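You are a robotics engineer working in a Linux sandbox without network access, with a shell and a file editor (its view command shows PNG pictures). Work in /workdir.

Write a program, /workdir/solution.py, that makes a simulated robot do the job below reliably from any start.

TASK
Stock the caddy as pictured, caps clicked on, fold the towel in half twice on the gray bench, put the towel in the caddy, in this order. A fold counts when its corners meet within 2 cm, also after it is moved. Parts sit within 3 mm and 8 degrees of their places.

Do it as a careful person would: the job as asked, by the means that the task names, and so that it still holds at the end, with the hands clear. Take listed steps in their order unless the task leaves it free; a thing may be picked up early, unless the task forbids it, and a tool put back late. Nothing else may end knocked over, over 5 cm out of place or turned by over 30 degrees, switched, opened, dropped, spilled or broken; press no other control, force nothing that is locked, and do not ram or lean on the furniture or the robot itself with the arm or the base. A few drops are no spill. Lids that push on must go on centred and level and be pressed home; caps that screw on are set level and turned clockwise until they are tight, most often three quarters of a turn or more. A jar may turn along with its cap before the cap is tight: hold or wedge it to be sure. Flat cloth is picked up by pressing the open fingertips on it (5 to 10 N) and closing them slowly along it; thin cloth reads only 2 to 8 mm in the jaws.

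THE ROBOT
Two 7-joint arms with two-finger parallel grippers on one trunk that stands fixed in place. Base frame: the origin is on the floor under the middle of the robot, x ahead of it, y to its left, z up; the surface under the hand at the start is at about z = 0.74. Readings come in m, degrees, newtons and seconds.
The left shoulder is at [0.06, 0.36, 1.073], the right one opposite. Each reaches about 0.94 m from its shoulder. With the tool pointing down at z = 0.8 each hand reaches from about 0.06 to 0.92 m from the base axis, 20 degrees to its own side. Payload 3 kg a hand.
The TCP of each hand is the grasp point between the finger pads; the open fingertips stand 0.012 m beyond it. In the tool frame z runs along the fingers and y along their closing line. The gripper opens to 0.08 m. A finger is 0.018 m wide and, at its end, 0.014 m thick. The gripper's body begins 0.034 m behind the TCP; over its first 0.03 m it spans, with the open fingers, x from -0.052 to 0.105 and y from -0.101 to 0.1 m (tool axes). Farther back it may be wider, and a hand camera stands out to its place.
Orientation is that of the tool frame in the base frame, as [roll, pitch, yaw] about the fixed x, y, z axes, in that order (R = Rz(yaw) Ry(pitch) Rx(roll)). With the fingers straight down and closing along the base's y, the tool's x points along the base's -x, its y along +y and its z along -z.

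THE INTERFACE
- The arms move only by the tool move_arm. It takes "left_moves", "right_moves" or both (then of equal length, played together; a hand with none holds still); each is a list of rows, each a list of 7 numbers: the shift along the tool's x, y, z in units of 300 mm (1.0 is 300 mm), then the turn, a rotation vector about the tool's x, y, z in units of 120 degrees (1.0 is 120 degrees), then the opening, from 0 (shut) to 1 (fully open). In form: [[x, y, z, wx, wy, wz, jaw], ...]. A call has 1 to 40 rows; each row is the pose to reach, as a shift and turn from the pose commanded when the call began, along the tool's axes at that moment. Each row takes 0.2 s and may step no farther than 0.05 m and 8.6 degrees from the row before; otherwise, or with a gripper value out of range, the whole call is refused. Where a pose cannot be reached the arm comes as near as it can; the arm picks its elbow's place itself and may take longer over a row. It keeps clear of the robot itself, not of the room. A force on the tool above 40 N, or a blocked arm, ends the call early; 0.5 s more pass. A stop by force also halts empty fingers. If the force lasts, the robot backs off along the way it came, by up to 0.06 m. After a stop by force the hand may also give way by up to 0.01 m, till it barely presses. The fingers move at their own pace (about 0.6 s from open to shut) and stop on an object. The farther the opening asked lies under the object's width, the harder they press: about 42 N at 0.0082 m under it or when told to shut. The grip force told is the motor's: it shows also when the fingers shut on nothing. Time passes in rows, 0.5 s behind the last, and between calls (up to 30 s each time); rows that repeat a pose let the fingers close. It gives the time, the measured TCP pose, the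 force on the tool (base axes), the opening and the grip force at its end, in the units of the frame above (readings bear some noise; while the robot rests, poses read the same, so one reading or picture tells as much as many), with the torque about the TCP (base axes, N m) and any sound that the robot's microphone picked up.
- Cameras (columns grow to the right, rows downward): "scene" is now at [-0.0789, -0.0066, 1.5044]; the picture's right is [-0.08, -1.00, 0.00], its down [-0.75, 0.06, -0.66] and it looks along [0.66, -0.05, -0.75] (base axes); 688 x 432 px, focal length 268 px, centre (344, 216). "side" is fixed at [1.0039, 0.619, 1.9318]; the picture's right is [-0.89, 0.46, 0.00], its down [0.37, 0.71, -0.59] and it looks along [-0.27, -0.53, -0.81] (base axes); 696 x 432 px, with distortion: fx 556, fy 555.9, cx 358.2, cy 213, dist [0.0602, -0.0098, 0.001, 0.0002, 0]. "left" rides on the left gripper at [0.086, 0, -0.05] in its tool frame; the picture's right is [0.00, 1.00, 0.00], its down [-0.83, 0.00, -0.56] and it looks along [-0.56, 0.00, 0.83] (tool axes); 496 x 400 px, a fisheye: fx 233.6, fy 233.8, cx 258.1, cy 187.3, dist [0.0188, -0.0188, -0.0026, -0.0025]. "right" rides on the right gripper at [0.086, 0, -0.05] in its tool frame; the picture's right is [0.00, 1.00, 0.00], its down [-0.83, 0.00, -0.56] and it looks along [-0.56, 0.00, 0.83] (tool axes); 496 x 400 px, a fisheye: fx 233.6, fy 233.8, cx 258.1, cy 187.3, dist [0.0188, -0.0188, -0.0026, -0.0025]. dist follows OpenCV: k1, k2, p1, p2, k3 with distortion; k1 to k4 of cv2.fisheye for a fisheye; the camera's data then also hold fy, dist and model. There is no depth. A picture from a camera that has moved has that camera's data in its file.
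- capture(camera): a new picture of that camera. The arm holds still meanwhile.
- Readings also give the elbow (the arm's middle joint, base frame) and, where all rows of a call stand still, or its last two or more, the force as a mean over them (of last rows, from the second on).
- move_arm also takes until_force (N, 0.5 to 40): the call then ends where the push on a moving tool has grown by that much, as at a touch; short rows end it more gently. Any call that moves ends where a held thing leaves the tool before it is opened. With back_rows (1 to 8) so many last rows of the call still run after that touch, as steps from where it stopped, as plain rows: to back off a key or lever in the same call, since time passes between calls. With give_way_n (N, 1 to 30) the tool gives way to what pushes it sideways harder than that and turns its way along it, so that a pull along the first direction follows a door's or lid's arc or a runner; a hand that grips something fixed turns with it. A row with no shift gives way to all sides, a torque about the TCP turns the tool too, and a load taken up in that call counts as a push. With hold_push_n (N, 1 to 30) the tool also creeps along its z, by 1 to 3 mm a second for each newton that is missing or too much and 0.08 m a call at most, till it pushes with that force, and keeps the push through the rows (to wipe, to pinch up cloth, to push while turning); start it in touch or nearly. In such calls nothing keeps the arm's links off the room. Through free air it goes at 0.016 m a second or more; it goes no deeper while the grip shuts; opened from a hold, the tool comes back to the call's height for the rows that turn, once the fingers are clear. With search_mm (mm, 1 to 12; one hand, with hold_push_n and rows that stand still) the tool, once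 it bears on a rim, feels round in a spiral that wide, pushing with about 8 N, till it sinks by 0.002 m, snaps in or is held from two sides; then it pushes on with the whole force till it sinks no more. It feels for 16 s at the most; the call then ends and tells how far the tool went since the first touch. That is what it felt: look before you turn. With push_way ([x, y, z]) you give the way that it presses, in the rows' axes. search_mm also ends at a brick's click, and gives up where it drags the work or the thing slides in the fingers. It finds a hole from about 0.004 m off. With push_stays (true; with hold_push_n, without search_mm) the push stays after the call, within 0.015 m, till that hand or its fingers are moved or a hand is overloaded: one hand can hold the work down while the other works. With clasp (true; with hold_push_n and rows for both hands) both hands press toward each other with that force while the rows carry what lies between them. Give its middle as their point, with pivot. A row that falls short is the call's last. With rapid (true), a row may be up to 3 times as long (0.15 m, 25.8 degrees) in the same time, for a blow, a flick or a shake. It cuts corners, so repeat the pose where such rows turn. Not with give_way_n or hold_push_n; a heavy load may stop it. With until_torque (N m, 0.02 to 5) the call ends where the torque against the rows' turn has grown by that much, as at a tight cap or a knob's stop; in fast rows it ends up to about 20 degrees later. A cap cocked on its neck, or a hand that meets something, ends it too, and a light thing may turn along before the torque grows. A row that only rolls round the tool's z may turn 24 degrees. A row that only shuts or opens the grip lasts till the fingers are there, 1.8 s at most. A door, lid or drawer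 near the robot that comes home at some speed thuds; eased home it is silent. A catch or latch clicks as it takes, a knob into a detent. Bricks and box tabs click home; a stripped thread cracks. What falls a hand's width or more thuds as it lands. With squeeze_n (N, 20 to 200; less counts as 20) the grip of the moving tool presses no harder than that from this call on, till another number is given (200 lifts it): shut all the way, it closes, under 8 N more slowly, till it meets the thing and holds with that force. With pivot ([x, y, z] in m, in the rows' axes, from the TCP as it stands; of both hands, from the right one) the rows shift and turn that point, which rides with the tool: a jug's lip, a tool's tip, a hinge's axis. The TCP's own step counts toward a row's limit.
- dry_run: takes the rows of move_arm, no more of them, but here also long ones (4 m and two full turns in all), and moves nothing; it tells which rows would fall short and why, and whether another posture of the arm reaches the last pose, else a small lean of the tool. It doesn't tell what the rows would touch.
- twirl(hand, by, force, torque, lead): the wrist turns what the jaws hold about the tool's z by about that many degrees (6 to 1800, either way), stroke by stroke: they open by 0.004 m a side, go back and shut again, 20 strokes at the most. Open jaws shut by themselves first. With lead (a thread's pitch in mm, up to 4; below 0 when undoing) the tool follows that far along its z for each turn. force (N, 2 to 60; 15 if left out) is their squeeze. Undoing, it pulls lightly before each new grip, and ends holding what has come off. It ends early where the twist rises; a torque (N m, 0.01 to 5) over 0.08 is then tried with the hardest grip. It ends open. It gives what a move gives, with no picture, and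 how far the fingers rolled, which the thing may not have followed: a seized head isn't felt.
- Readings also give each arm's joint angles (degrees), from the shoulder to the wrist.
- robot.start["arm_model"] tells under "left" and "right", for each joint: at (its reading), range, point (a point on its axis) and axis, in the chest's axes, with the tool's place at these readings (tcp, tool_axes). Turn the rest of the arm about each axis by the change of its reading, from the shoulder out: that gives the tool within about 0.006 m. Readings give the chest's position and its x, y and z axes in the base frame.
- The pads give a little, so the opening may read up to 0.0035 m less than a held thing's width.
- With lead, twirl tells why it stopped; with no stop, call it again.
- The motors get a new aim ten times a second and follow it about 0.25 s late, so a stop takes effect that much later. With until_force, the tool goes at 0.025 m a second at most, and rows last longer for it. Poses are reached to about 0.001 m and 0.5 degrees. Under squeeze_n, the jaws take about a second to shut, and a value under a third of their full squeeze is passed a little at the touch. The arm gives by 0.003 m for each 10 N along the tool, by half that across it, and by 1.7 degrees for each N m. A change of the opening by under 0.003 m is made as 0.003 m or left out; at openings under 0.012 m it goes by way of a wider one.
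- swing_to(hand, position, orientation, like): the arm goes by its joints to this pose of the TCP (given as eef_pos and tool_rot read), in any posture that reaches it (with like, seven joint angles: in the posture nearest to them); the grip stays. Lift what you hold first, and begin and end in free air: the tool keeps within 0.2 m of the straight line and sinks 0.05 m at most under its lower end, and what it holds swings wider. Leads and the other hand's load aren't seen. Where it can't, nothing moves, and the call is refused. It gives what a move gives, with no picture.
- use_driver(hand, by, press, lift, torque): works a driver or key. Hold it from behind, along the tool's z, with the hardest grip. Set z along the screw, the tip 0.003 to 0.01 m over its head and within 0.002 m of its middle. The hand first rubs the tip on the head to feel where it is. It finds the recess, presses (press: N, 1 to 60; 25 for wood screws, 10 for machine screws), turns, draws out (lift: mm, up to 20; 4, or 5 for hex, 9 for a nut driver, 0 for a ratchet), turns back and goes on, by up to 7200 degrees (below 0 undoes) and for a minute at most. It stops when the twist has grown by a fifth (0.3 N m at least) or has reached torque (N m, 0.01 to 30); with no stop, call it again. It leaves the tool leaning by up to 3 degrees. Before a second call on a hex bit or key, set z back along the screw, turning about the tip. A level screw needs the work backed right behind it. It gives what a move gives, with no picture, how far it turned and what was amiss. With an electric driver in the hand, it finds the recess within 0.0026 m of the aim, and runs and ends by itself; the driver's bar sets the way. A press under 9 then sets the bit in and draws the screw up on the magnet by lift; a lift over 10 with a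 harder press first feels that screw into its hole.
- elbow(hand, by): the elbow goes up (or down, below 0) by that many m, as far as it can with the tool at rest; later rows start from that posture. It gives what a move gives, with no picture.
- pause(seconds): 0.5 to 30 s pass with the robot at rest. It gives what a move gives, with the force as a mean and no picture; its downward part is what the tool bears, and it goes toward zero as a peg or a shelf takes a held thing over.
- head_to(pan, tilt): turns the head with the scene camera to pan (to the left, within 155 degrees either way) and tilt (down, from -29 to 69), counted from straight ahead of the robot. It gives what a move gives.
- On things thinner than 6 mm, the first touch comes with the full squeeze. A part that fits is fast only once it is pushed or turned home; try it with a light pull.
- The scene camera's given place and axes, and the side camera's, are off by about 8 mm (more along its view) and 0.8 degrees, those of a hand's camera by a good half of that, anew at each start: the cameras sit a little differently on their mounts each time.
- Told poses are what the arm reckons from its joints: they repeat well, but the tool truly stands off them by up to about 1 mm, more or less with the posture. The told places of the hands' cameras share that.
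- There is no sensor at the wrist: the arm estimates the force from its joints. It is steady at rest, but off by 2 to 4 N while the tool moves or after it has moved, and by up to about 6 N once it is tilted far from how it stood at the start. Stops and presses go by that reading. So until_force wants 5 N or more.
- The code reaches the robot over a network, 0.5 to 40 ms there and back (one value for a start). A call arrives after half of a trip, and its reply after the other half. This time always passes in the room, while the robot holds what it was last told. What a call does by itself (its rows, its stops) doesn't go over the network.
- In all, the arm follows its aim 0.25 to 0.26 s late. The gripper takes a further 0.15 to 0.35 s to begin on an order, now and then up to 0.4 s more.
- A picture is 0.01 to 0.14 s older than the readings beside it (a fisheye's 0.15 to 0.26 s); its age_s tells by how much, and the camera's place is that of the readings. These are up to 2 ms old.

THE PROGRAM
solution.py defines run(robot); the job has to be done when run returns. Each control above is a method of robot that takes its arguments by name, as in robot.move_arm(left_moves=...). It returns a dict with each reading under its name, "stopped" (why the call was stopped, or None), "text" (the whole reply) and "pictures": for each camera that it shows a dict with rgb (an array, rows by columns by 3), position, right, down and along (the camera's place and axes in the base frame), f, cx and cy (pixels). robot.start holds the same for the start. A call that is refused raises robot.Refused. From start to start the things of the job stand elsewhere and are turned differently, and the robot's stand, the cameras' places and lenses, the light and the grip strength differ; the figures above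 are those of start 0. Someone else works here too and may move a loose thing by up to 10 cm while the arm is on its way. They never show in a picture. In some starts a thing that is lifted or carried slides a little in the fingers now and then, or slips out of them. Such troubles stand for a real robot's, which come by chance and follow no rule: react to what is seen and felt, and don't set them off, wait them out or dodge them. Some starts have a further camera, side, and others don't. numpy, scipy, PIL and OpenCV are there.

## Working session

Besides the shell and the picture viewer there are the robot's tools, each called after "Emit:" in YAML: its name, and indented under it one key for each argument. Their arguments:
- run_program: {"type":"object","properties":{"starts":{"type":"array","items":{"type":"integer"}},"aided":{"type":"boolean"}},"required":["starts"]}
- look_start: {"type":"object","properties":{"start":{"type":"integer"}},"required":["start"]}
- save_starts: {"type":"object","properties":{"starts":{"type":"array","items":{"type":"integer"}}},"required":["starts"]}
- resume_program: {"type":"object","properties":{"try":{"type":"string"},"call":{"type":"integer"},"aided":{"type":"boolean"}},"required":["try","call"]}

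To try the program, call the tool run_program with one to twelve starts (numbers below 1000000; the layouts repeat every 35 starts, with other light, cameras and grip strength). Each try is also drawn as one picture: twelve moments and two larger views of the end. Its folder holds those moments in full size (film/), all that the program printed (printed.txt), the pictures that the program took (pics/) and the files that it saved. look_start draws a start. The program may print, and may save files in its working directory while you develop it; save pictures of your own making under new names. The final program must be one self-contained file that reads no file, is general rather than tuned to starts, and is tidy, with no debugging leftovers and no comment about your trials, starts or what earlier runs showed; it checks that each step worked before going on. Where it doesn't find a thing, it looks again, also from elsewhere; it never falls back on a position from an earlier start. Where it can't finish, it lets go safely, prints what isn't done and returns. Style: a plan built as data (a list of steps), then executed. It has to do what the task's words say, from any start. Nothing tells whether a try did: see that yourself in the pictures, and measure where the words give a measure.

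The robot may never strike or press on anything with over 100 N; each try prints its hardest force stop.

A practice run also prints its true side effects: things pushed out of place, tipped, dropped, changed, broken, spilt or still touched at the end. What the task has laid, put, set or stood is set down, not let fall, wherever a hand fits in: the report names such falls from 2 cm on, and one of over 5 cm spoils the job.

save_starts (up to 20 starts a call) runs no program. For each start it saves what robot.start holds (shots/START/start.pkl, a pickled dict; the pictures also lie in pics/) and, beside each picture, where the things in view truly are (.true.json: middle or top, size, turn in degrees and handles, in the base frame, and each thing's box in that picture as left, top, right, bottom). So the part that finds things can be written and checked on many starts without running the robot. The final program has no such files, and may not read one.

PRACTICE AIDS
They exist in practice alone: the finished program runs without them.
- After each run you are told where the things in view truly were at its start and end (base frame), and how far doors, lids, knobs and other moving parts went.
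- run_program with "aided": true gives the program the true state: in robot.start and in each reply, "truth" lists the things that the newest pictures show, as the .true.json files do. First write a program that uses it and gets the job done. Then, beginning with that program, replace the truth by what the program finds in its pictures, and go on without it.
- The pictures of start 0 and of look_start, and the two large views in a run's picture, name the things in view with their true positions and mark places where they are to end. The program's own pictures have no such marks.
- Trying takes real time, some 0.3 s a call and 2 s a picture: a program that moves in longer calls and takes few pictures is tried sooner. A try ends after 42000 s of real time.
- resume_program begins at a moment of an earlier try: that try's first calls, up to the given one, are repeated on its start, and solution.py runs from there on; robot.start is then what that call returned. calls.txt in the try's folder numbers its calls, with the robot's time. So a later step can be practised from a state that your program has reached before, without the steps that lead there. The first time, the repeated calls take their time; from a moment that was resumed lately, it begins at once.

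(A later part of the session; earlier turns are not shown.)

View /workdir/dev/a.png

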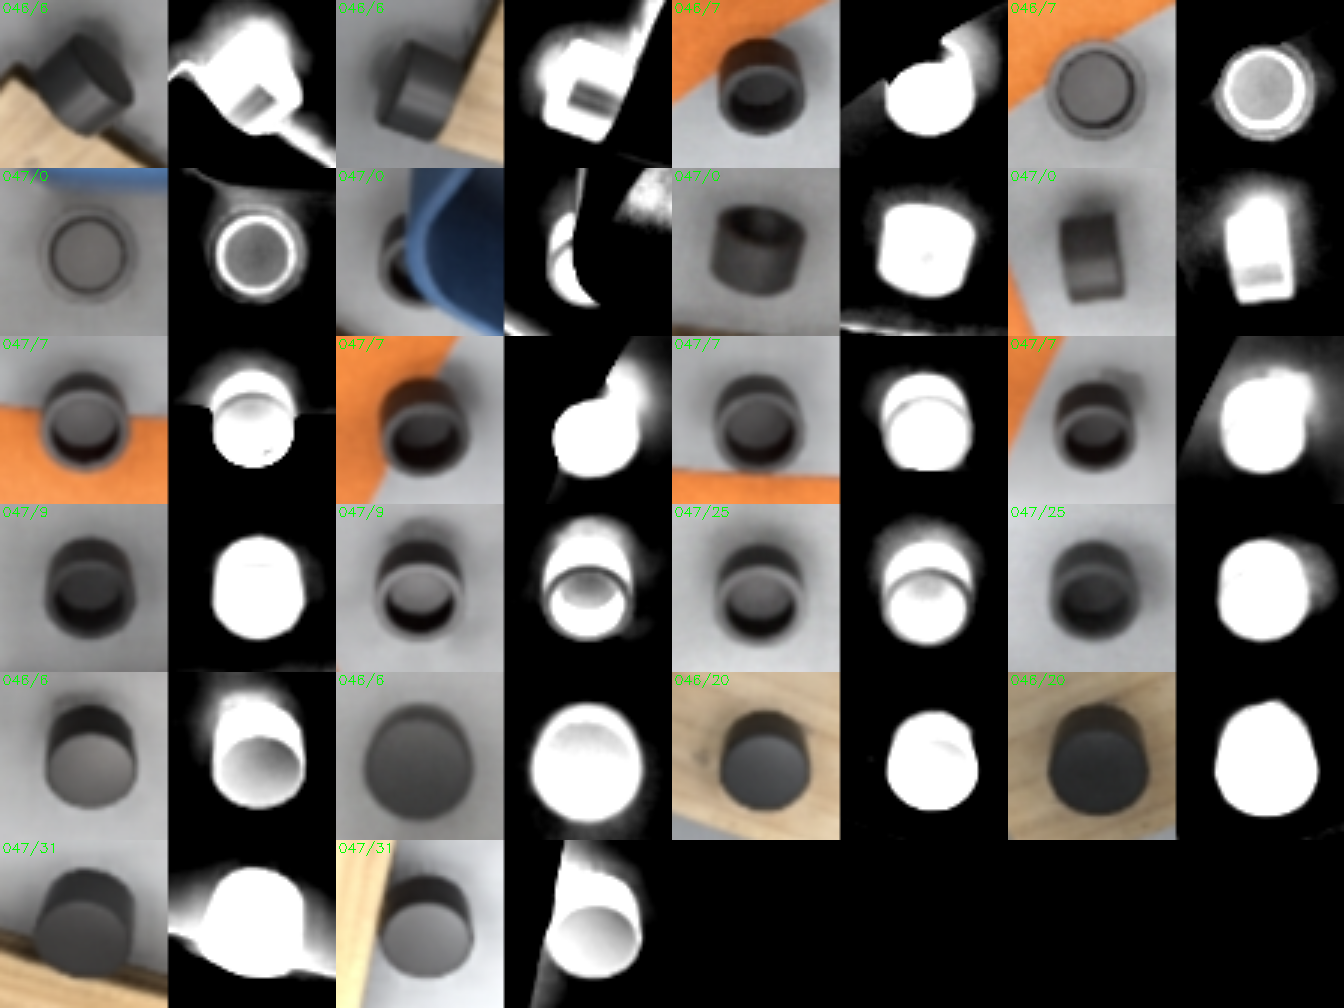

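```bash
cd /workdir; wc -l src/*.py dev/*.py dev/*.sh; cat src/a_geom.py src/b_camera.py
```

```text
   174 src/a_geom.py
   207 src/b_camera.py
   228 src/c_shapes.py
   110 src/d_motion.py
   255 src/e_scene.py
   370 src/f_stock.py
  1344 dev/all.py
    36 dev/explore_base.py
   898 dev/last_cloth_experiment.py
    53 dev/lib.py
    11 dev/listing.py
    20 dev/listing2.py
    18 dev/mkcaps.py
    12 dev/pics.py
    15 dev/sheet.py
    74 dev/spy.py
    29 dev/t_bot.py
    10 dev/t_bot2.py
    44 dev/t_cal.py
    12 dev/t_cal2.py
    11 dev/t_cal3.py
    10 dev/t_cal4.py
     9 dev/t_capz.py
    21 dev/t_fit.py
    17 dev/t_hand.py
    33 dev/t_kin.py
    15 dev/t_label.py
    10 dev/t_map.py
    20 dev/t_plan.py
    22 dev/t_plan2.py
    29 dev/t_scan.py
    12 dev/t_side.py
     8 dev/t_survey.py
    13 dev/tr.py
   119 dev/xbase.py
   645 dev/xcloth.py
    57 dev/xcore.py
    13 dev/xres.py
    18 dev/xshow.py
    12 dev/xtop.py
    13 dev/xzoom.py
    23 dev/brief.sh
     1 dev/lastruns.sh
     2 dev/logs.sh
     2 dev/mk.sh
    11 dev/mk2.sh
     7 dev/stock.sh
  5073 total
"""Stock the caddy, fold the towel in half twice on the bench and lay it in the caddy."""
import copy
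import dataclasses
import itertools

import cv2
import numpy as np
from scipy import ndimage, optimize, spatial
from scipy.spatial.transform import Rotation

X, Y, Z = np.eye(3)
HANDS = ("left", "right")
SIDE = {"left": 1, "right": -1}
BENCH = 0.74
OPEN = 0.08


# ---------------------------------------------------------------- geometry

def ramp(value, zero, one):
    return np.clip((value - zero) / (one - zero), 0, 1)


def unit(v):
    v = np.asarray(v, float)
    return v / np.linalg.norm(v, axis=-1, keepdims=True)


def norm(v):
    return np.linalg.norm(v, axis=-1)


def level(v):
    """The horizontal unit vector along v."""
    return unit([v[0], v[1], 0.0])


def at_height(p, z):
    return np.array([p[0], p[1], z])


def turn(axis, degrees):
    return Rotation.from_rotvec(np.asarray(axis, float) * degrees, degrees=True).as_matrix()


def heading(degrees):
    return np.array([np.cos(np.radians(degrees)), np.sin(np.radians(degrees)), 0.0])


def bearing(v):
    return np.degrees(np.arctan2(v[1], v[0]))


def wrap(degrees, period=360.0):
    return (degrees + period / 2) % period - period / 2


def pose(p, rot):
    t = np.eye(4)
    t[:3, :3], t[:3, 3] = rot, p
    return t


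def spun(axis, degrees):
    return pose((0, 0, 0), turn(axis, degrees))


def tilt_of(t):
    return np.degrees(np.arccos(np.clip(t[..., 2, 2], -1, 1)))


def shifted(t, by):
    return pose(t[:3, 3] + by, t[:3, :3])


def inverse(t):
    return pose(-t[:3, :3].T @ t[:3, 3], t[:3, :3].T)


def apply(t, points):
    return np.asarray(points) @ t[:3, :3].T + t[:3, 3]


def down(yaw=0.0, tilt=0.0):
    """Fingers down. At yaw 0 they close along y, the camera on the robot's side; tilt raises the camera."""
    return turn(Z, yaw) @ np.diag([-1.0, 1.0, -1.0]) @ turn(Y, tilt)


def angle_between(a, b):
    return np.degrees(Rotation.from_matrix(a[:3, :3].T @ b[:3, :3]).magnitude())


def blend(a, b, s):
    spin = Rotation.from_matrix(a[:3, :3].T @ b[:3, :3]).as_rotvec()
    return pose(a[:3, 3] + (b[:3, 3] - a[:3, 3]) * s, a[:3, :3] @ Rotation.from_rotvec(spin * s).as_matrix())


class Arm:
    """Kinematics of one arm, for many postures at once; angles in radians."""

    def __init__(self, start, hand):
        model = start["arm_model"][hand]
        chest = pose(start["chest position"], np.array(start["chest axes"]).T)
        self.hand = hand
        self.zero = np.radians(model["at"])
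        self.low, self.high = np.radians(model["range"]).T
        self.points = apply(chest, model["point"])
        self.axes = unit(np.array(model["axis"]) @ chest[:3, :3].T)
        self.tool = chest @ pose(model["tcp"], np.array(model["tool_axes"]).T)
        self.cross = np.array([np.cross(np.eye(3), a) for a in self.axes])
        self.base = self.points[0]

    def forward(self, q):
        """Tool rotations and places, and each joint's axis and point."""
        d = q - self.zero
        rot, pos = np.tile(np.eye(3), (len(q), 1, 1)), np.zeros((len(q), 3))
        axes, points = [], []
        for i, k in enumerate(self.cross):
            axes.append(rot @ self.axes[i])
            points.append(rot @ self.points[i] + pos)
            step = np.eye(3) + np.sin(d[:, i, None, None]) * k + (1 - np.cos(d[:, i, None, None])) * (k @ k)
            rot = rot @ step
            pos = points[-1] - rot @ self.points[i]
        return rot @ self.tool[:3, :3], rot @ self.tool[:3, 3] + pos, np.stack(axes, 1), np.stack(points, 1)

    def cramped(self, targets):
        """From 0 to 1: how near the shoulder the wrist has to be, so that the elbow swings inward."""
        return ramp(norm(targets[:, :3, 3] - 0.2 * targets[:, :3, 2] - self.base), 0.37, 0.32)

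    def seed(self, targets):
        """Elbow-up postures that face the targets, with the last joint turned to suit."""
        wrist = targets[:, :3, 3] - 0.2 * targets[:, :3, 2] - self.base
        inward = -SIDE[self.hand]
        swing = np.outer(self.cramped(targets), [-55 * inward, -70, 75 * inward, 55, 65 * inward, 0, 0])
        q = np.radians([0.0, 25, 0, 110, 0, 45, 0] + swing)
        q[:, 0] += np.arctan2(wrist[:, 1], wrist[:, 0]) * self.axes[0, 2]
        rot, _, axes, _ = self.forward(q)
        want, have, spin = targets[:, :3, 0], rot[:, :, 0], axes[:, 6]
        roll = np.arctan2(np.sum(np.cross(have, want) * spin, 1), np.sum(have * want, 1))
        middle = (self.low[6] + self.high[6]) / 2
        q[:, 6] = wrap(roll - middle, 2 * np.pi) + middle
        return q

    def solve(self, targets, q=None, rounds=30):
        """Elbow-up postures for the targets, and the room (degrees) each leaves to the joints' ends."""
        targets = np.asarray(targets).reshape(-1, 4, 4)
        q = self.seed(targets) if q is None else np.array(np.broadcast_to(q, (len(targets), 7)))
        cramped = self.cramped(targets)
        for i in range(rounds + 1):
            rot, pos, axes, points = self.forward(q)
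            spin = Rotation.from_matrix(targets[:, :3, :3] @ rot.transpose(0, 2, 1)).as_rotvec()
            error = np.hstack([targets[:, :3, 3] - pos, 0.3 * spin])
            if i == rounds:
                break
            jac = np.concatenate([np.cross(axes, pos[:, None] - points), 0.3 * axes], 2).transpose(0, 2, 1)
            jt = jac.transpose(0, 2, 1)
            inv = jt @ np.linalg.inv(jac @ jt + 2e-4 * np.eye(6))
            wish = np.zeros_like(q)
            if i < rounds - 6:
                wish[:, 2] = -0.5 * q[:, 2] * (1 - cramped)
                wish[:, 4] = (-1.3 * SIDE[self.hand] - q[:, 4]) * cramped
            step = wish + (inv @ (error - (jac @ wish[..., None])[..., 0])[..., None])[..., 0]
            q = q + step * np.minimum(1, 0.4 / (np.abs(step).max(1, keepdims=True) + 1e-9))
        room = np.minimum(q - self.low, self.high - q)
        room[:, 3] = np.minimum(2 * room[:, 3], q[:, 3] - np.radians(30))
        return q, np.where(norm(error) < 0.001, np.degrees(room.min(1)), -1000 * norm(error))

    def drawn_in(self, tool):
        """The pose, brought as far toward the shoulder as it takes not to stretch the arm."""
        if norm(tool[:3, 3] - 0.2 * tool[:3, 2] - self.base) < 0.68:
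            return tool
        tools = np.array([shifted(tool, level(self.base - tool[:3, 3]) * by) for by in np.arange(0, 0.2, 0.01)])
        q, room = self.solve(tools, rounds=15)
        return tools[np.argmax((q[:, 3] > np.radians(38)) & (room > -1))]


# ---------------------------------------------------------------- cameras

CAMERA = np.array([0.086, 0.0, -0.05])

# hue from, hue to, saturation from, saturation to
COLOURS = {"red": (-15, 15, 0.35, 1.1), "orange": (16, 32, 0.38, 1.1), "yellow": (34, 66, 0.47, 1.1),
           "green": (68, 140, 0.17, 1.1), "blue": (195, 235, 0.22, 1.1), "wood": (28, 55, 0.16, 0.5)}
GLOSSY = ("yellow", "green")


def lookup(image, pixels):
    """An image's values at any array of pixel places; nothing outside of it."""
    flat = np.reshape(pixels, (-1, 2)).astype(np.float32)
    rows = np.resize(flat, (len(flat) // 512 + 1, 512, 2))
    values = cv2.remap(image, rows, None, cv2.INTER_LINEAR).reshape(-1, *image.shape[2:])[:len(flat)]
    return values.reshape(np.shape(pixels)[:-1] + image.shape[2:])


class View:
    """One white-balanced picture with the place and lens of its camera."""

    def __init__(self, picture, hand=None, tool=None, opening=None):
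        self.hand, self.tool, self.opening = hand, tool, opening
        self.eye = np.array(picture["position"], float)
        u, _, vt = np.linalg.svd(np.array([picture["right"], picture["down"], picture["along"]], float))
        self.axes = u @ vt
        self.focal = np.array([picture["f"], picture.get("fy", picture["f"])])
        self.centre = np.array([picture["cx"], picture["cy"]])
        self.fisheye = picture.get("model") == "fisheye"
        self.dist = np.array(picture["dist"][:4]) if self.fisheye else np.zeros(4)
        rgb = cv2.GaussianBlur(np.asarray(picture["rgb"], np.float32) / 255, (0, 0), 0.6)
        high, low = rgb.max(2), rgb.min(2)
        gray = rgb[(high - low < 0.2 * high) & (low > 0.27) & (high < 0.96)]
        cast = np.median(gray / gray.max(1, keepdims=True), 0) if len(gray) > 100 else np.ones(3, np.float32)
        self.rgb = np.minimum(rgb / cast, 1)
        self.maps = {}

    def corrected(self, mount):
        """The same picture from a camera shifted (m) and turned (rad) along its own axes."""
        view = copy.copy(self)
        view.eye = self.eye + mount[:3] @ self.axes
        view.axes = Rotation.from_rotvec(mount[3:]).as_matrix() @ self.axes
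        view.maps = {k: v for k, v in self.maps.items() if k != "clear"}
        return view

    def without(self, points):
        """The same picture, less the part that the points' hull covers."""
        view = copy.copy(self)
        hull = cv2.convexHull(self.project(points).round().astype(np.int32))
        view.maps = {**self.maps, "clear": cv2.erode(cv2.fillConvexPoly(self.map("clear").copy(), hull, 0), None)}
        return view

    def bend(self, angle):
        a, k = angle * angle, self.dist
        return angle * (1 + a * (k[0] + a * (k[1] + a * (k[2] + a * k[3]))))

    def project(self, points):
        c = (np.asarray(points) - self.eye) @ self.axes.T
        r = np.maximum(np.hypot(c[..., 0], c[..., 1]), 1e-9)
        angle = np.minimum(np.arctan2(r, c[..., 2]), 1.4)
        radius = self.bend(angle) if self.fisheye else np.tan(angle)
        return c[..., :2] * (radius / r)[..., None] * self.focal + self.centre

    def rays(self, pixels):
        d = (np.asarray(pixels, float) - self.centre) / self.focal
        r = np.maximum(norm(d), 1e-9)
        angle = np.arctan(r)
        if self.fisheye:
            table = np.linspace(0, 1.4, 400)
            angle = np.interp(r, self.bend(table), table)
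        return np.concatenate([d * (np.sin(angle) / r)[..., None], np.cos(angle)[..., None]], -1) @ self.axes

    def on_plane(self, pixels, z):
        d = self.rays(pixels)
        return self.eye + d * ((z - self.eye[2]) / np.minimum(d[..., 2], -1e-3))[..., None]

    def sample(self, name, points):
        return lookup(self.map(name), self.project(points))

    def map(self, name):
        """How well each pixel fits a colour's name, from 0 to 1."""
        if name not in self.maps:
            self.maps[name] = (self.uncovered() if name == "clear" else self.likeness(name)).astype(np.float32)
        return self.maps[name]

    def likeness(self, name):
        hue, saturation, value = cv2.split(cv2.cvtColor(self.rgb, cv2.COLOR_RGB2HSV))
        if name == "light":
            return value
        if name == "pale":
            return np.log(self.rgb[..., 2] + 0.05)
        if name in ("black", "white"):
            around = cv2.morphologyEx(cv2.blur(value, (3, 3)), cv2.MORPH_CLOSE, np.ones((61, 61), np.uint8))
            share = value / (cv2.blur(around, (15, 15)) + 0.01)
            if name == "white":
                return ramp(share, 0.6, 1.0) * ramp(saturation, 0.3, 0.2)
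            return ramp(share, 0.85, 0.45) * ramp(saturation * (value + 0.1), 0.17, 0.11)
        first, last, low, high = COLOURS[name]
        off = abs(wrap(hue - (first + last) / 2)) - (last - first) / 2
        return (ramp(off, 2, -2) * ramp(saturation, low - 0.06, low + 0.06) * ramp(saturation, high + 0.05, high - 0.05)
                * ramp(value, 0.06, 0.14))

    def uncovered(self):
        """1 where neither the gripper nor the lens's rim is in the picture."""
        clear = np.zeros(self.rgb.shape[:2], np.uint8)
        if self.hand is None:
            return clear + 1
        cv2.circle(clear, tuple(self.centre.astype(int).tolist()), 238, 1, -1)
        half = self.opening / 2
        links = [[(half - 0.0005, 0.009), (half + 0.015, 0.009), (half + 0.015, -0.01), (half - 0.0005, -0.01)],
                 [(half + 0.008, -0.008), (half + 0.016, -0.008), (half + 0.027, -0.024), (half + 0.027, -0.04),
                  (half + 0.01, -0.04)]]
        solids = [[(x, s * y, z) for x in (-0.0095, 0.0095) for y, z in link] for link in links for s in (-1, 1)]
        solids += [[(x, y + dy, -0.0335) for x in (-0.1, 0.0) for dy in (0, 0.02)] + [(0.02, y + dy, z)
                   for dy in (0, 0.02) for z in (-0.036, -0.1)] for y in np.arange(-0.14, 0.14, 0.02)]
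        for solid in solids:
            corners = self.project(apply(self.tool, solid)).round().astype(np.int32)
            cv2.fillConvexPoly(clear, cv2.convexHull(corners), 0)
        return cv2.erode(clear, np.ones((3, 3), np.uint8), borderValue=0)

    def edges(self, colour, pixels, normals, reach, covered=False):
        """How far out along each normal the colour ends (with None, any colour), and how sure that is."""
        steps = np.arange(-reach - 2, reach + 2.01, 0.5)
        lines = pixels[:, None] + normals[:, None] * steps[:, None]
        rgb = lookup(self.rgb, lines)
        jump = norm(rgb[:, 6:-2] - rgb[:, 2:-6])
        fall = np.ones_like(jump)
        if colour:
            own = lookup(self.map(colour), lines)
            fall = np.clip(own[:, :-8] - own[:, 8:], 0.2 * (colour in GLOSSY), 1)
        if not covered:
            clear = lookup(self.map("clear"), lines) > 0.9
            fall = fall * clear[:, :-8] * clear[:, 8:]
        steps = steps[4:-4]
        best = np.argmax(np.sqrt(jump) * fall * (1 - 0.4 * (steps / reach) ** 2), 1)
        each = np.arange(len(pixels))
        near = abs(steps - steps[best, None]) <= 1.5
        peak = (jump * near).max(1, keepdims=True)
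        share = np.maximum(jump - 0.7 * peak, 0) * near + 1e-9 * near
        return share @ steps / share.sum(1), ramp(peak[:, 0], 0.02, 0.08) * ramp(fall[each, best], 0.05, 0.4)

    def outline(self, colour, least=400):
        """Pixels and outward normals along the free rim of the colour's largest patch."""
        mask = cv2.morphologyEx((self.map(colour) > 0.5).astype(np.uint8), cv2.MORPH_OPEN, np.ones((3, 3), np.uint8))
        rims = [r for r in cv2.findContours(mask, cv2.RETR_EXTERNAL, cv2.CHAIN_APPROX_NONE)[0]
                if cv2.contourArea(r) > least]
        if not rims:
            return np.zeros((0, 2)), np.zeros((0, 2))
        rim = ndimage.gaussian_filter1d(max(rims, key=cv2.contourArea)[:, 0].astype(float), 2, 0, mode="wrap")
        along = unit(np.roll(rim, -2, 0) - np.roll(rim, 2, 0) + 1e-9)
        normals = along[:, ::-1] * [-1, 1]
        offset, sure = self.edges(colour, rim, normals, 3)
        free = (sure > 0.5) & (lookup(self.map("clear"), rim + 5 * normals) > 0.9)
        return (rim + normals * offset[:, None])[free], normals[free]


# ---------------------------------------------------------------- the hand cameras' mounts

# Edges of the open finger pads in the tool frame, and the ways that lead off the pads.
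PAD_EDGES = np.array([(0.009, s * y, z) for s in (-1, 1) for y, z in
                      [(0.0494, z) for z in np.linspace(-0.005, 0.005, 9)] +
                      [(y, 0.008) for y in np.linspace(0.0425, 0.047, 6)]])
PAD_WAYS = np.array([way for s in (-1, 1) for way in [s * Y] * 9 + [Z] * 6])


def calibrate(views):
    """The error of a hand camera's mount, from its own open fingers and the flat towel's rim in several views."""
    fingers = views[0].corrected(np.zeros(6))
    fingers.rgb = np.mean([v.rgb / v.rgb.mean() / 2 for v in views], 0)
    fingers.maps = {"pad": -np.log(fingers.rgb.mean(2) + 0.02)}
    pads, ways = apply(fingers.tool, PAD_EDGES), PAD_WAYS @ fingers.tool[:3, :3].T
    shifts = np.mgrid[-12:12.1, -12:12.1, -25:25.1].reshape(3, -1).T / 1000
    seen = pads - (shifts @ fingers.axes)[:, None]
    contrast = np.clip(fingers.sample("pad", seen - 0.001 * ways) - fingers.sample("pad", seen + 0.001 * ways), -1, 0.8)
    mount = np.r_[shifts[np.argmax(contrast.sum(1))], 0, 0, 0]
    rims = [(v, *v.outline("orange")) for v in views]
    rims = [rim for rim in rims if len(rim[1]) > 50]

    def on_bench(mount, out=0.0):
        return [v.corrected(mount).on_plane(px + out * n, BENCH + 0.002)[:, :2] for v, px, n in rims]

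    for limit in (0.012, 0.005, 0.003):
        view = fingers.corrected(mount)
        pixels = view.project(pads)
        normals = unit(view.project(pads + 0.001 * ways) - pixels)
        offset, sure = view.edges("pad", pixels, normals, 4, covered=True)
        marks = pixels + normals * offset[:, None]
        places = on_bench(mount)
        across = [unit(ndimage.gaussian_filter1d(p, 3, 0, order=1)[:, ::-1] + 1e-12) * [1, -1] for p in places]
        scales = [abs(np.sum((q - p) * a, 1)) for p, q, a in zip(places, on_bench(mount, 1.0), across)]
        pairs = []
        for i, j in itertools.permutations(range(len(rims)), 2):
            gap, k = spatial.cKDTree(places[j]).query(places[i])
            alike = np.nonzero((gap < limit) & (np.sum(across[i] * across[j][k], 1) > 0.9))[0][::3]
            pairs.append((i, j, alike, k[alike]))

        def errors(mount):
            now = on_bench(mount)
            rim = [np.sum((now[i][a] - now[j][b]) * across[j][b], 1) / np.hypot(scales[i][a], scales[j][b])
                   for i, j, a, b in pairs]
            own = np.sum((fingers.corrected(mount).project(pads) - marks) * normals, 1) * sure
            return np.concatenate(rim + [np.tile(own, 20), mount / 0.01])

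        mount = optimize.least_squares(errors, mount, loss="soft_l1", f_scale=0.5, x_scale=0.001).x
    return mount
```

```bash
cd /workdir; cat src/c_shapes.py src/d_motion.py
```

```text
# ---------------------------------------------------------------- shapes

def subdivided(line, step):
    line = np.asarray(line, float)
    return np.vstack([np.linspace(a, b, int(np.ceil(norm(b - a) / step)), endpoint=False)
                      for a, b in zip(line, line[1:])] + [line[-1]])


def circle(diameter, sides=32):
    return np.array([heading(a)[:2] for a in np.linspace(0, 360, sides + 1)]) * diameter / 2


def rectangle(x, y):
    return np.array([(1, -1), (1, 1), (-1, 1), (-1, -1), (1, -1)]) * [x / 2, y / 2]


class Shape:
    """Short pieces of edge, each with the normals of the faces that meet there, and a cloud of surface points."""

    def __init__(self, starts, ends, first, second, outward, cloud):
        self.middles, self.pieces = (starts + ends) / 2, ends - starts
        self.first, self.second, self.outward, self.cloud = first, second, outward, cloud

    def rim(self, place, eye):
        """Middles, pieces and outward directions of the outline as seen from the eye."""
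        sight = apply(inverse(place), eye) - self.middles
        on = np.sum(self.first * sight, 1) * np.sum(self.second * sight, 1) < 0
        out = unit(np.cross(self.pieces[on], sight[on]))
        out *= np.sign(np.sum(out * self.outward[on], 1))[:, None]
        return apply(place, self.middles[on]), self.pieces[on] @ place[:3, :3].T, out @ place[:3, :3].T


def solid(section, profile, step):
    """A closed section, scaled along z by a profile of (scale, z) from the bottom to the top."""
    size = norm(section).max()
    profile = subdivided(np.array([(0, profile[0][1]), *profile, (0, profile[-1][1])]) * [size, 1], step)
    section = subdivided(section, step)[:-1] / size
    grid = np.concatenate(np.broadcast_arrays(profile[:, None, :1] * section, profile[:, None, 1:]), 2)[..., :3]
    beside = np.roll(grid, -1, 1)
    faces = unit(np.cross(beside[1:] - grid[:-1], grid[1:] - beside[:-1]))
    starts, ends, first, second = (np.vstack([a.reshape(-1, 3), b.reshape(-1, 3)]) for a, b in (
        (beside[1:-1], grid[:-1]), (grid[1:-1], grid[1:]), (faces[:-1], np.roll(faces, 1, 1)), (faces[1:], faces)))
    convex = np.sum(np.cross(first, second) * unit(ends - starts), 1) > 0.01
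    points = grid.reshape(-1, 3)
    cloud = points[np.unique(np.round(points / step), axis=0, return_index=True)[1]]
    return Shape(*(a[convex] for a in (starts, ends, first, second, first + second)), cloud)


def plate(loops, z, step, cloud):
    """The edges of a level face; it lies to the left of each loop."""
    lines = [np.insert(subdivided(loop, step), 2, z, 1) for loop in loops]
    starts, ends = np.vstack([line[:-1] for line in lines]), np.vstack([line[1:] for line in lines])
    up = np.tile(Z, (len(starts), 1))
    return Shape(starts, ends, up, -up, np.cross(ends - starts, Z), cloud)


def turned(rot, first, last, step):
    return [turn(Z, yaw) @ rot for yaw in np.arange(first, last, step)]


@dataclasses.dataclass(eq=False)
class Kind:
    """A sort of thing: its shape about its middle, how it can rest, the search's step and the fit that counts."""
    name: str
    shape: Shape
    rests: list
    step: float
    sure: float

    def lift(self, rot):
        return -(self.shape.cloud @ rot[2]).min()


UPRIGHT = np.eye(3)
BOARD_TOP = BENCH + 0.012
POCKETS = {"yellow": (-0.1225, 0.0885), "green": (-0.1225, 0.03), "red": (-0.1225, -0.03), "blue": (-0.1225, -0.0885)}
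POCKET_DEPTH = 0.018
BAY, BAY_SIZE = np.array([0.029, 0.0, -0.006]), np.array([0.236, 0.224])

BOTTLE = Kind("bottle", solid(circle(0.036), [(0.95, -0.0435), (1, -0.0425), (1, 0.0225), (0.5, 0.0325), (0.5, 0.0435)],
                              0.005), [UPRIGHT] + turned(turn(Y, 90), 0, 360, 15), 0.004, 0.33)
BLOCK = Kind("block", solid(rectangle(0.0396, 0.0246), [(1, -0.0298), (1, 0.0298)], 0.004),
             [r for rot in (UPRIGHT, turn(X, 90), turn(Y, 90)) for r in turned(rot, 0, 180, 15)], 0.004, 0.55)
CAP = Kind("cap", solid(circle(0.026, 24), [(1, -0.008), (1, 0.008)], 0.004),
           [UPRIGHT] + turned(turn(Y, 90), 0, 180, 20) + turned(turn(Y, 35), 0, 360, 40), 0.003, 0.55)
BOARD = Kind("board", plate([rectangle(0.24, 0.16)], 0.006, 0.01,
                            solid(rectangle(0.24, 0.16), [(1, -0.006), (1, 0.006)], 0.006).cloud),
             turned(UPRIGHT, -90, 90, 6), 0.01, 0.45)
TUB = Kind("tub", solid(rectangle(0.218, 0.138), [(0.93, -0.03), (1, 0.03)], 0.01), turned(UPRIGHT, -90, 90, 10), 0.012, 0.35)
TOWEL = Kind("towel", plate([rectangle(0.342, 0.342)], 0.001, 0.01,
                            solid(rectangle(0.342, 0.342), [(1, -0.001), (1, 0.001)], 0.03).cloud),
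             turned(UPRIGHT, -44, 45, 4), 0.01, 0.5)
CADDY = Kind("caddy", plate([rectangle(0.31, 0.24)] + [
    (circle(0.038) if colour in ("yellow", "green") else rectangle(0.0268, 0.0419))[::-1] + at
    for colour, at in POCKETS.items()], 0.012, 0.004,
    solid(rectangle(0.31, 0.24), [(1, -0.012), (1, 0.012)], 0.01).cloud), turned(UPRIGHT, -30, 31, 4), 0.006, 0.6)


# ---------------------------------------------------------------- fitting shapes to pictures

def refine(shape, colour, views, guess, slack, axes=UPRIGHT, reaches=(5, 3, 2)):
    """The place that lays the shape's outline on the colour's edges, and the share of the outline that fits.

    slack tells how far the guess may be off along (m) and about (degrees) the given axes."""
    prior = np.kron(np.eye(2), axes.T) / (np.array(slack) * np.repeat([1, np.pi / 180], 3))[:, None]
    place = guess
    for reach in reaches:
        rows, offsets, sures, lengths = [], [], [], []
        for view in views:
            points, pieces, outs = shape.rim(place, view.eye)
            pixels = view.project(points)
            along, across = view.project(points + pieces) - pixels, view.project(points + 0.001 * outs) - pixels
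            normals = unit(along[:, ::-1] * [-1, 1] + 1e-9)
            gain = np.sum(normals * across, 1)[:, None]
            normals *= np.sign(gain)
            offset, sure = view.edges(colour, pixels, normals, reach)
            rows.append(np.hstack([outs, np.cross(points - place[:3, 3], outs)]) * abs(gain) / 0.001)
            offsets.append(offset)
            sures.append(sure)
            lengths.append(norm(along) * (lookup(view.map("clear"), pixels + 2 * normals) > 0.9))
        rows, offsets, sures, lengths = map(np.concatenate, (rows, offsets, sures, lengths))
        moved = np.r_[place[:3, 3] - guess[:3, 3], Rotation.from_matrix(place[:3, :3] @ guess[:3, :3].T).as_rotvec()]
        change = np.zeros(6)
        for scale in (0.6 * reach, 0.4 * reach, 0.25 * reach, 0.25 * reach):
            weighted = rows.T * (lengths * sures / (1 + ((offsets - rows @ change) / scale) ** 2))
            change = np.linalg.solve(weighted @ rows + prior.T @ prior, weighted @ offsets - prior.T @ prior @ moved)
        place = pose(place[:3, 3] + change[:3], Rotation.from_rotvec(change[3:]).as_matrix() @ place[:3, :3])
    fitting = sures * ramp(abs(offsets - rows @ change), 1.5, 0.5)
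    return place, fitting @ lengths / (lengths.sum() + 10)


def contrast(shape, colour, views, place, shifts, width):
    """For each shift of the place: how much more of the colour lies just inside the outline than outside."""
    total, count = 0, 1e-9
    for view in views:
        points, pieces, outs = shape.rim(place, view.eye)
        sparse = slice(None, None, len(points) // 60 + 1)
        points, lengths, outs = points[sparse] + shifts[:, None], norm(pieces[sparse]), outs[sparse] * width
        inner, outer = view.project(points - outs), view.project(points + outs)
        clear = lookup(view.map("clear"), outer) * lengths / lengths.sum()
        total = total + np.sum((lookup(view.map(colour), inner) - lookup(view.map(colour), outer)) * clear, 1)
        count = count + clear.sum(1)
    return total / (count + 0.5)


def hunt(kind, colour, views, near, span=0.016):
    """The best fit of a thing at rest within the span of a place."""
    line = np.arange(-span, span + 1e-6, kind.step)
    loose = kind in (BOTTLE, BLOCK, CAP)
    shifts = np.array(list(itertools.product(line, line, (0.001, BOARD_TOP - BENCH) if loose else (0,))))
    guesses = []
    for rot in kind.rests:
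        place = pose(at_height(near, BENCH + kind.lift(rot)), rot)
        scores = contrast(kind.shape, colour, views, place, shifts, 0.75 * kind.step)
        guesses.append((scores.max(), shifted(place, shifts[scores.argmax()])))
    guesses.sort(key=lambda guess: -guess[0])
    slack = (0.01, 0.01, 0.002, 6, 6, 20) if loose else (0.02, 0.02, 1e-4, 0.05, 0.05, 10)
    reaches = (5, 3, 2, 2) if loose else (9, 5, 3, 2)
    return max((refine(kind.shape, colour, views, guess, slack, reaches=reaches) for _, guess in guesses[:4]),
               key=lambda fit: fit[1])


def in_fingers(shape, view, guess):
    """The place of a held thing, which may have slid and turned between the pads, and the share of it that fits."""
    grip = inverse(view.tool)
    points, pieces, outs = shape.rim(guess, view.eye)
    pairs = np.array([apply(grip, points + side * 0.0006 * outs) for side in (-1, 1)])
    slides = np.mgrid[-0.014:0.0141:0.001, 0:1, -0.008:0.0181:0.001].reshape(3, -1).T
    swings = np.arange(-30, 31, 2.5)
    shade, scores = np.sqrt(view.rgb), []
    for swing in swings:
        pixels = view.project(apply(view.tool, (pairs @ turn(Y, swing).T)[:, None] + slides[:, None]))
        weights = lookup(view.map("clear"), pixels[1]) * norm(pieces) / norm(pieces).sum()
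        found = np.sum(ramp(norm(lookup(shade, pixels[0]) - lookup(shade, pixels[1])), 0.02, 0.12) * weights, 1)
        scores.append(found / (weights.sum(1) + 0.1) - 4 * norm(slides) - abs(swing) / 400)
    swing, slide = np.unravel_index(np.argmax(scores), np.shape(scores))
    place = view.tool @ pose(slides[slide], turn(Y, swings[swing])) @ grip @ guess
    return refine(shape, None, [view], place, (0.001, 0.0003, 0.001, 0.5, 1.5, 0.5), view.tool[:3, :3], (3, 2))


def blobs(colour, views, low, high, size, count=4):
    """Places between two corners where the views agree on a patch of the colour of about that size."""
    grid = np.mgrid[low[0]:high[0]:0.004, low[1]:high[1]:0.004, 0:1].reshape(3, -1).T
    shape = (len(np.arange(low[0], high[0], 0.004)), -1)
    votes = []
    for z in BENCH + np.array([0.01, 0.022] if colour == "black" else [0.015, 0.04, 0.07]):
        clear = np.array([v.sample("clear", grid + z * Z) for v in views])
        seen = np.array([v.sample(colour, grid + z * Z) for v in views]) * clear
        vote = (seen.sum(0) / (clear.sum(0) + 0.7)).reshape(shape) ** 2
        votes.append(ndimage.gaussian_filter(vote, size / 0.016) - ndimage.gaussian_filter(vote, size / 0.006))
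    votes = np.max(votes, 0)
    peaks = np.flatnonzero((votes == ndimage.maximum_filter(votes, 9)) & (votes > 0.01))
    return grid[peaks[np.argsort(-votes.flat[peaks])][:count]]


def hollow_end_down(place, views):
    """The cap's place with its z toward the closed end, and how plainly the views show which end that is."""
    ring = np.insert(circle(2, 16), 2, 0, 1)
    evidence = 0.0
    for view, end in itertools.product(views, (-1, 1)):
        facing = end * place[:3, 2] @ unit(view.eye - place[:3, 3])
        inner = apply(place, np.vstack([ring * r for r in (0.003, 0.0055, 0.0075)]) + end * 0.008 * Z)
        outer = apply(place, ring * 0.0112 + end * 0.008 * Z)
        shown = min(view.sample("clear", outer).min(), 1 - max(view.sample(c, inner).mean() for c in COLOURS) * 4)
        share = np.percentile(view.sample("light", inner), 12) / (np.percentile(view.sample("light", outer), 35) + 0.01)
        evidence += end * ramp(facing, 0.2, 0.5) * max(shown, 0) * np.clip((share - 0.75) / 0.15, -1, 1)
    return (place if evidence >= 0 else place @ spun(X, 180)), abs(evidence)


def label_forward(place, colour, views):
    """The bottle's place with its x through the middle of the label, and by how many degrees that may be off."""
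    angles = np.arange(-180, 180)
    ring = np.insert(circle(0.036, 360)[:-1], 2, 0, 1) * [-1, -1, 1]
    votes = np.zeros(360)
    for view in views:
        bare, printed = ([apply(place, ring + z * Z) for z in zs] for zs in ((-0.022, 0.02), (-0.01, 0.01)))
        facing = np.sum(unit(view.eye - printed[1]) * (unit(ring) @ place[:3, :3].T), 1)
        sight = ramp(facing, 0.1, 0.5) * view.sample("clear", bare + printed).min(0) / norm(view.eye - place[:3, 3])
        paler = view.sample("pale", printed).mean(0) - view.sample("pale", bare).mean(0)
        shown = view.sample(colour, apply(place, ring * 0.85 + 0.0255 * Z))
        half = max(0.14, np.max(paler * (sight * shown > 0)) / 2.5)
        votes += sight * shown * np.clip(2 * (paler / half - 1), -1, 1)
    scores = (abs(wrap(angles[:, None] - angles)) <= 90) @ votes
    likely = angles[scores >= scores.max() - 8]
    middle = bearing(np.mean([heading(a) for a in likely], 0))
    return place @ spun(Z, middle), abs(wrap(likely - middle)).max()


# ---------------------------------------------------------------- motion

class Trouble(Exception):
    """A step cannot go on as planned."""


class Body:
    """Both arms, driven by poses in the base frame and openings in metres."""

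    def __init__(self, robot):
        self.robot = robot
        self.reply = robot.start
        self.arms = {h: Arm(robot.start, h) for h in HANDS}
        self.jaw = {h: min(self.width(h), OPEN) for h in HANDS}
        self.mount = {h: np.zeros(6) for h in HANDS}
        self.heard = set()

    def tcp(self, hand):
        rot = Rotation.from_euler("xyz", self.reply[hand + "_tool_rot"], degrees=True)
        return pose(self.reply[hand + "_eef_pos"], rot.as_matrix())

    def joints(self, hand):
        return np.radians(self.reply[hand + "_joint angles"])

    def width(self, hand):
        return self.reply[hand + "_gripper_width"]

    def force(self, hand):
        return np.array(self.reply[hand + "_force"])

    def play(self, paths, jaws, **options):
        """Runs one row for each pose; tells why it was stopped, if it was."""
        for first in range(0, len(jaws), 40):
            part, moves = slice(first, first + 40), {}
            for hand, path in paths.items():
                steps = inverse(self.tcp(hand)) @ np.array(path[part])
                spins = Rotation.from_matrix(steps[:, :3, :3]).as_rotvec(degrees=True)
                grip = [self.jaw[hand] if j is None else j for j in jaws[part]]
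                moves[hand + "_moves"] = np.column_stack([steps[:, :3, 3] / 0.3, spins / 120,
                                                          np.clip(grip, 0, OPEN) / OPEN]).tolist()
                self.jaw[hand] = grip[-1]
            self.reply = self.robot.move_arm(**moves, **options)
            self.heard |= {sound for sound in ("snap",) if sound in self.reply.get("heard", "")}
            if self.reply["stopped"]:
                break
        return self.reply["stopped"]

    def move(self, goals, jaw=None, step=0.04, rows=1, **options):
        """Takes each hand through its pose or poses, the hands in step."""
        legs = {h: [self.tcp(h), *np.reshape(g, (-1, 4, 4))] for h, g in goals.items()}
        paths = {h: [] for h in goals}
        for ends in zip(*(zip(leg, leg[1:]) for leg in legs.values())):
            count = max(max(norm(b[:3, 3] - a[:3, 3]) / step, (a[2, 3] - b[2, 3]) / 0.022, angle_between(a, b) / 7.5, rows)
                        for a, b in ends)
            for hand, (a, b) in zip(goals, ends):
                paths[hand] += [blend(a, b, s) for s in np.linspace(0, 1, int(np.ceil(count)) + 1)[1:]]
        return self.play(paths, [jaw] * len(paths[hand]), **options)

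    def shift(self, hands, by, **options):
        return self.move({h: shifted(self.tcp(h), by) for h in hands}, **options)

    def route(self, hand, goal, height):
        """Up to the height, across and down, turning the way that the joints would."""
        arm, start, now = self.arms[hand], self.tcp(hand), self.joints(hand)
        a, b = (at_height(t[:3, 3], max(t[2, 3], height)) for t in (start, goal))
        shares = np.linspace(0, 1, 4)
        rots = arm.forward(now + shares[:, None] * (arm.solve(goal)[0] - now))[0]
        rots[0], rots[-1] = start[:3, :3], goal[:3, :3]
        return [arm.drawn_in(pose(a + (b - a) * s, rot)) for s, rot in zip(shares, rots)] + [goal]

    def travel(self, goals, height=0.0, jaw=None):
        """A move through free air that has to arrive."""
        stopped = self.move({h: self.route(h, g, height) for h, g in goals.items()}, jaw)
        if stopped:
            raise Trouble(stopped)
        for hand, goal in goals.items():
            if not self.is_at(hand, goal):
                self.unwind(hand, goal)

    def is_at(self, hand, goal):
        return norm(self.tcp(hand)[:3, 3] - goal[:3, 3]) < 0.008 and angle_between(self.tcp(hand), goal) < 3

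    def rise(self, hand, height):
        tool = self.tcp(hand)
        if tool[2, 3] < height:
            self.move({hand: self.arms[hand].drawn_in(shifted(tool, Z * (height - tool[2, 3])))}, step=0.025)

    def unwind(self, hand, goal):
        """Reaches the goal from above by a swing into an elbow-up posture."""
        self.rise(hand, 0.97)
        high = self.arms[hand].drawn_in(shifted(goal, Z * max(0.97 - goal[2, 3], 0)))
        try:
            self.reply = self.robot.swing_to(
                hand=hand, position=high[:3, 3].tolist(), like=np.degrees(self.arms[hand].solve(high)[0][0]).tolist(),
                orientation=Rotation.from_matrix(goal[:3, :3]).as_euler("xyz", degrees=True).tolist())
        except self.robot.Refused as refusal:
            raise Trouble(f"the {hand} hand cannot get there: {refusal}") from None
        if self.move({hand: goal}) or not self.is_at(hand, goal):
            raise Trouble(f"the {hand} hand fell short")

    def rest(self):
        self.reply = self.robot.pause(seconds=0.5)

    def look(self, hand):
        """A picture of the hand's camera, taken once the arm has come to rest."""
        self.rest()
        picture = self.robot.capture(camera=hand)["pictures"][hand]
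        return View(picture, hand, self.tcp(hand), self.width(hand)).corrected(self.mount[hand])
```

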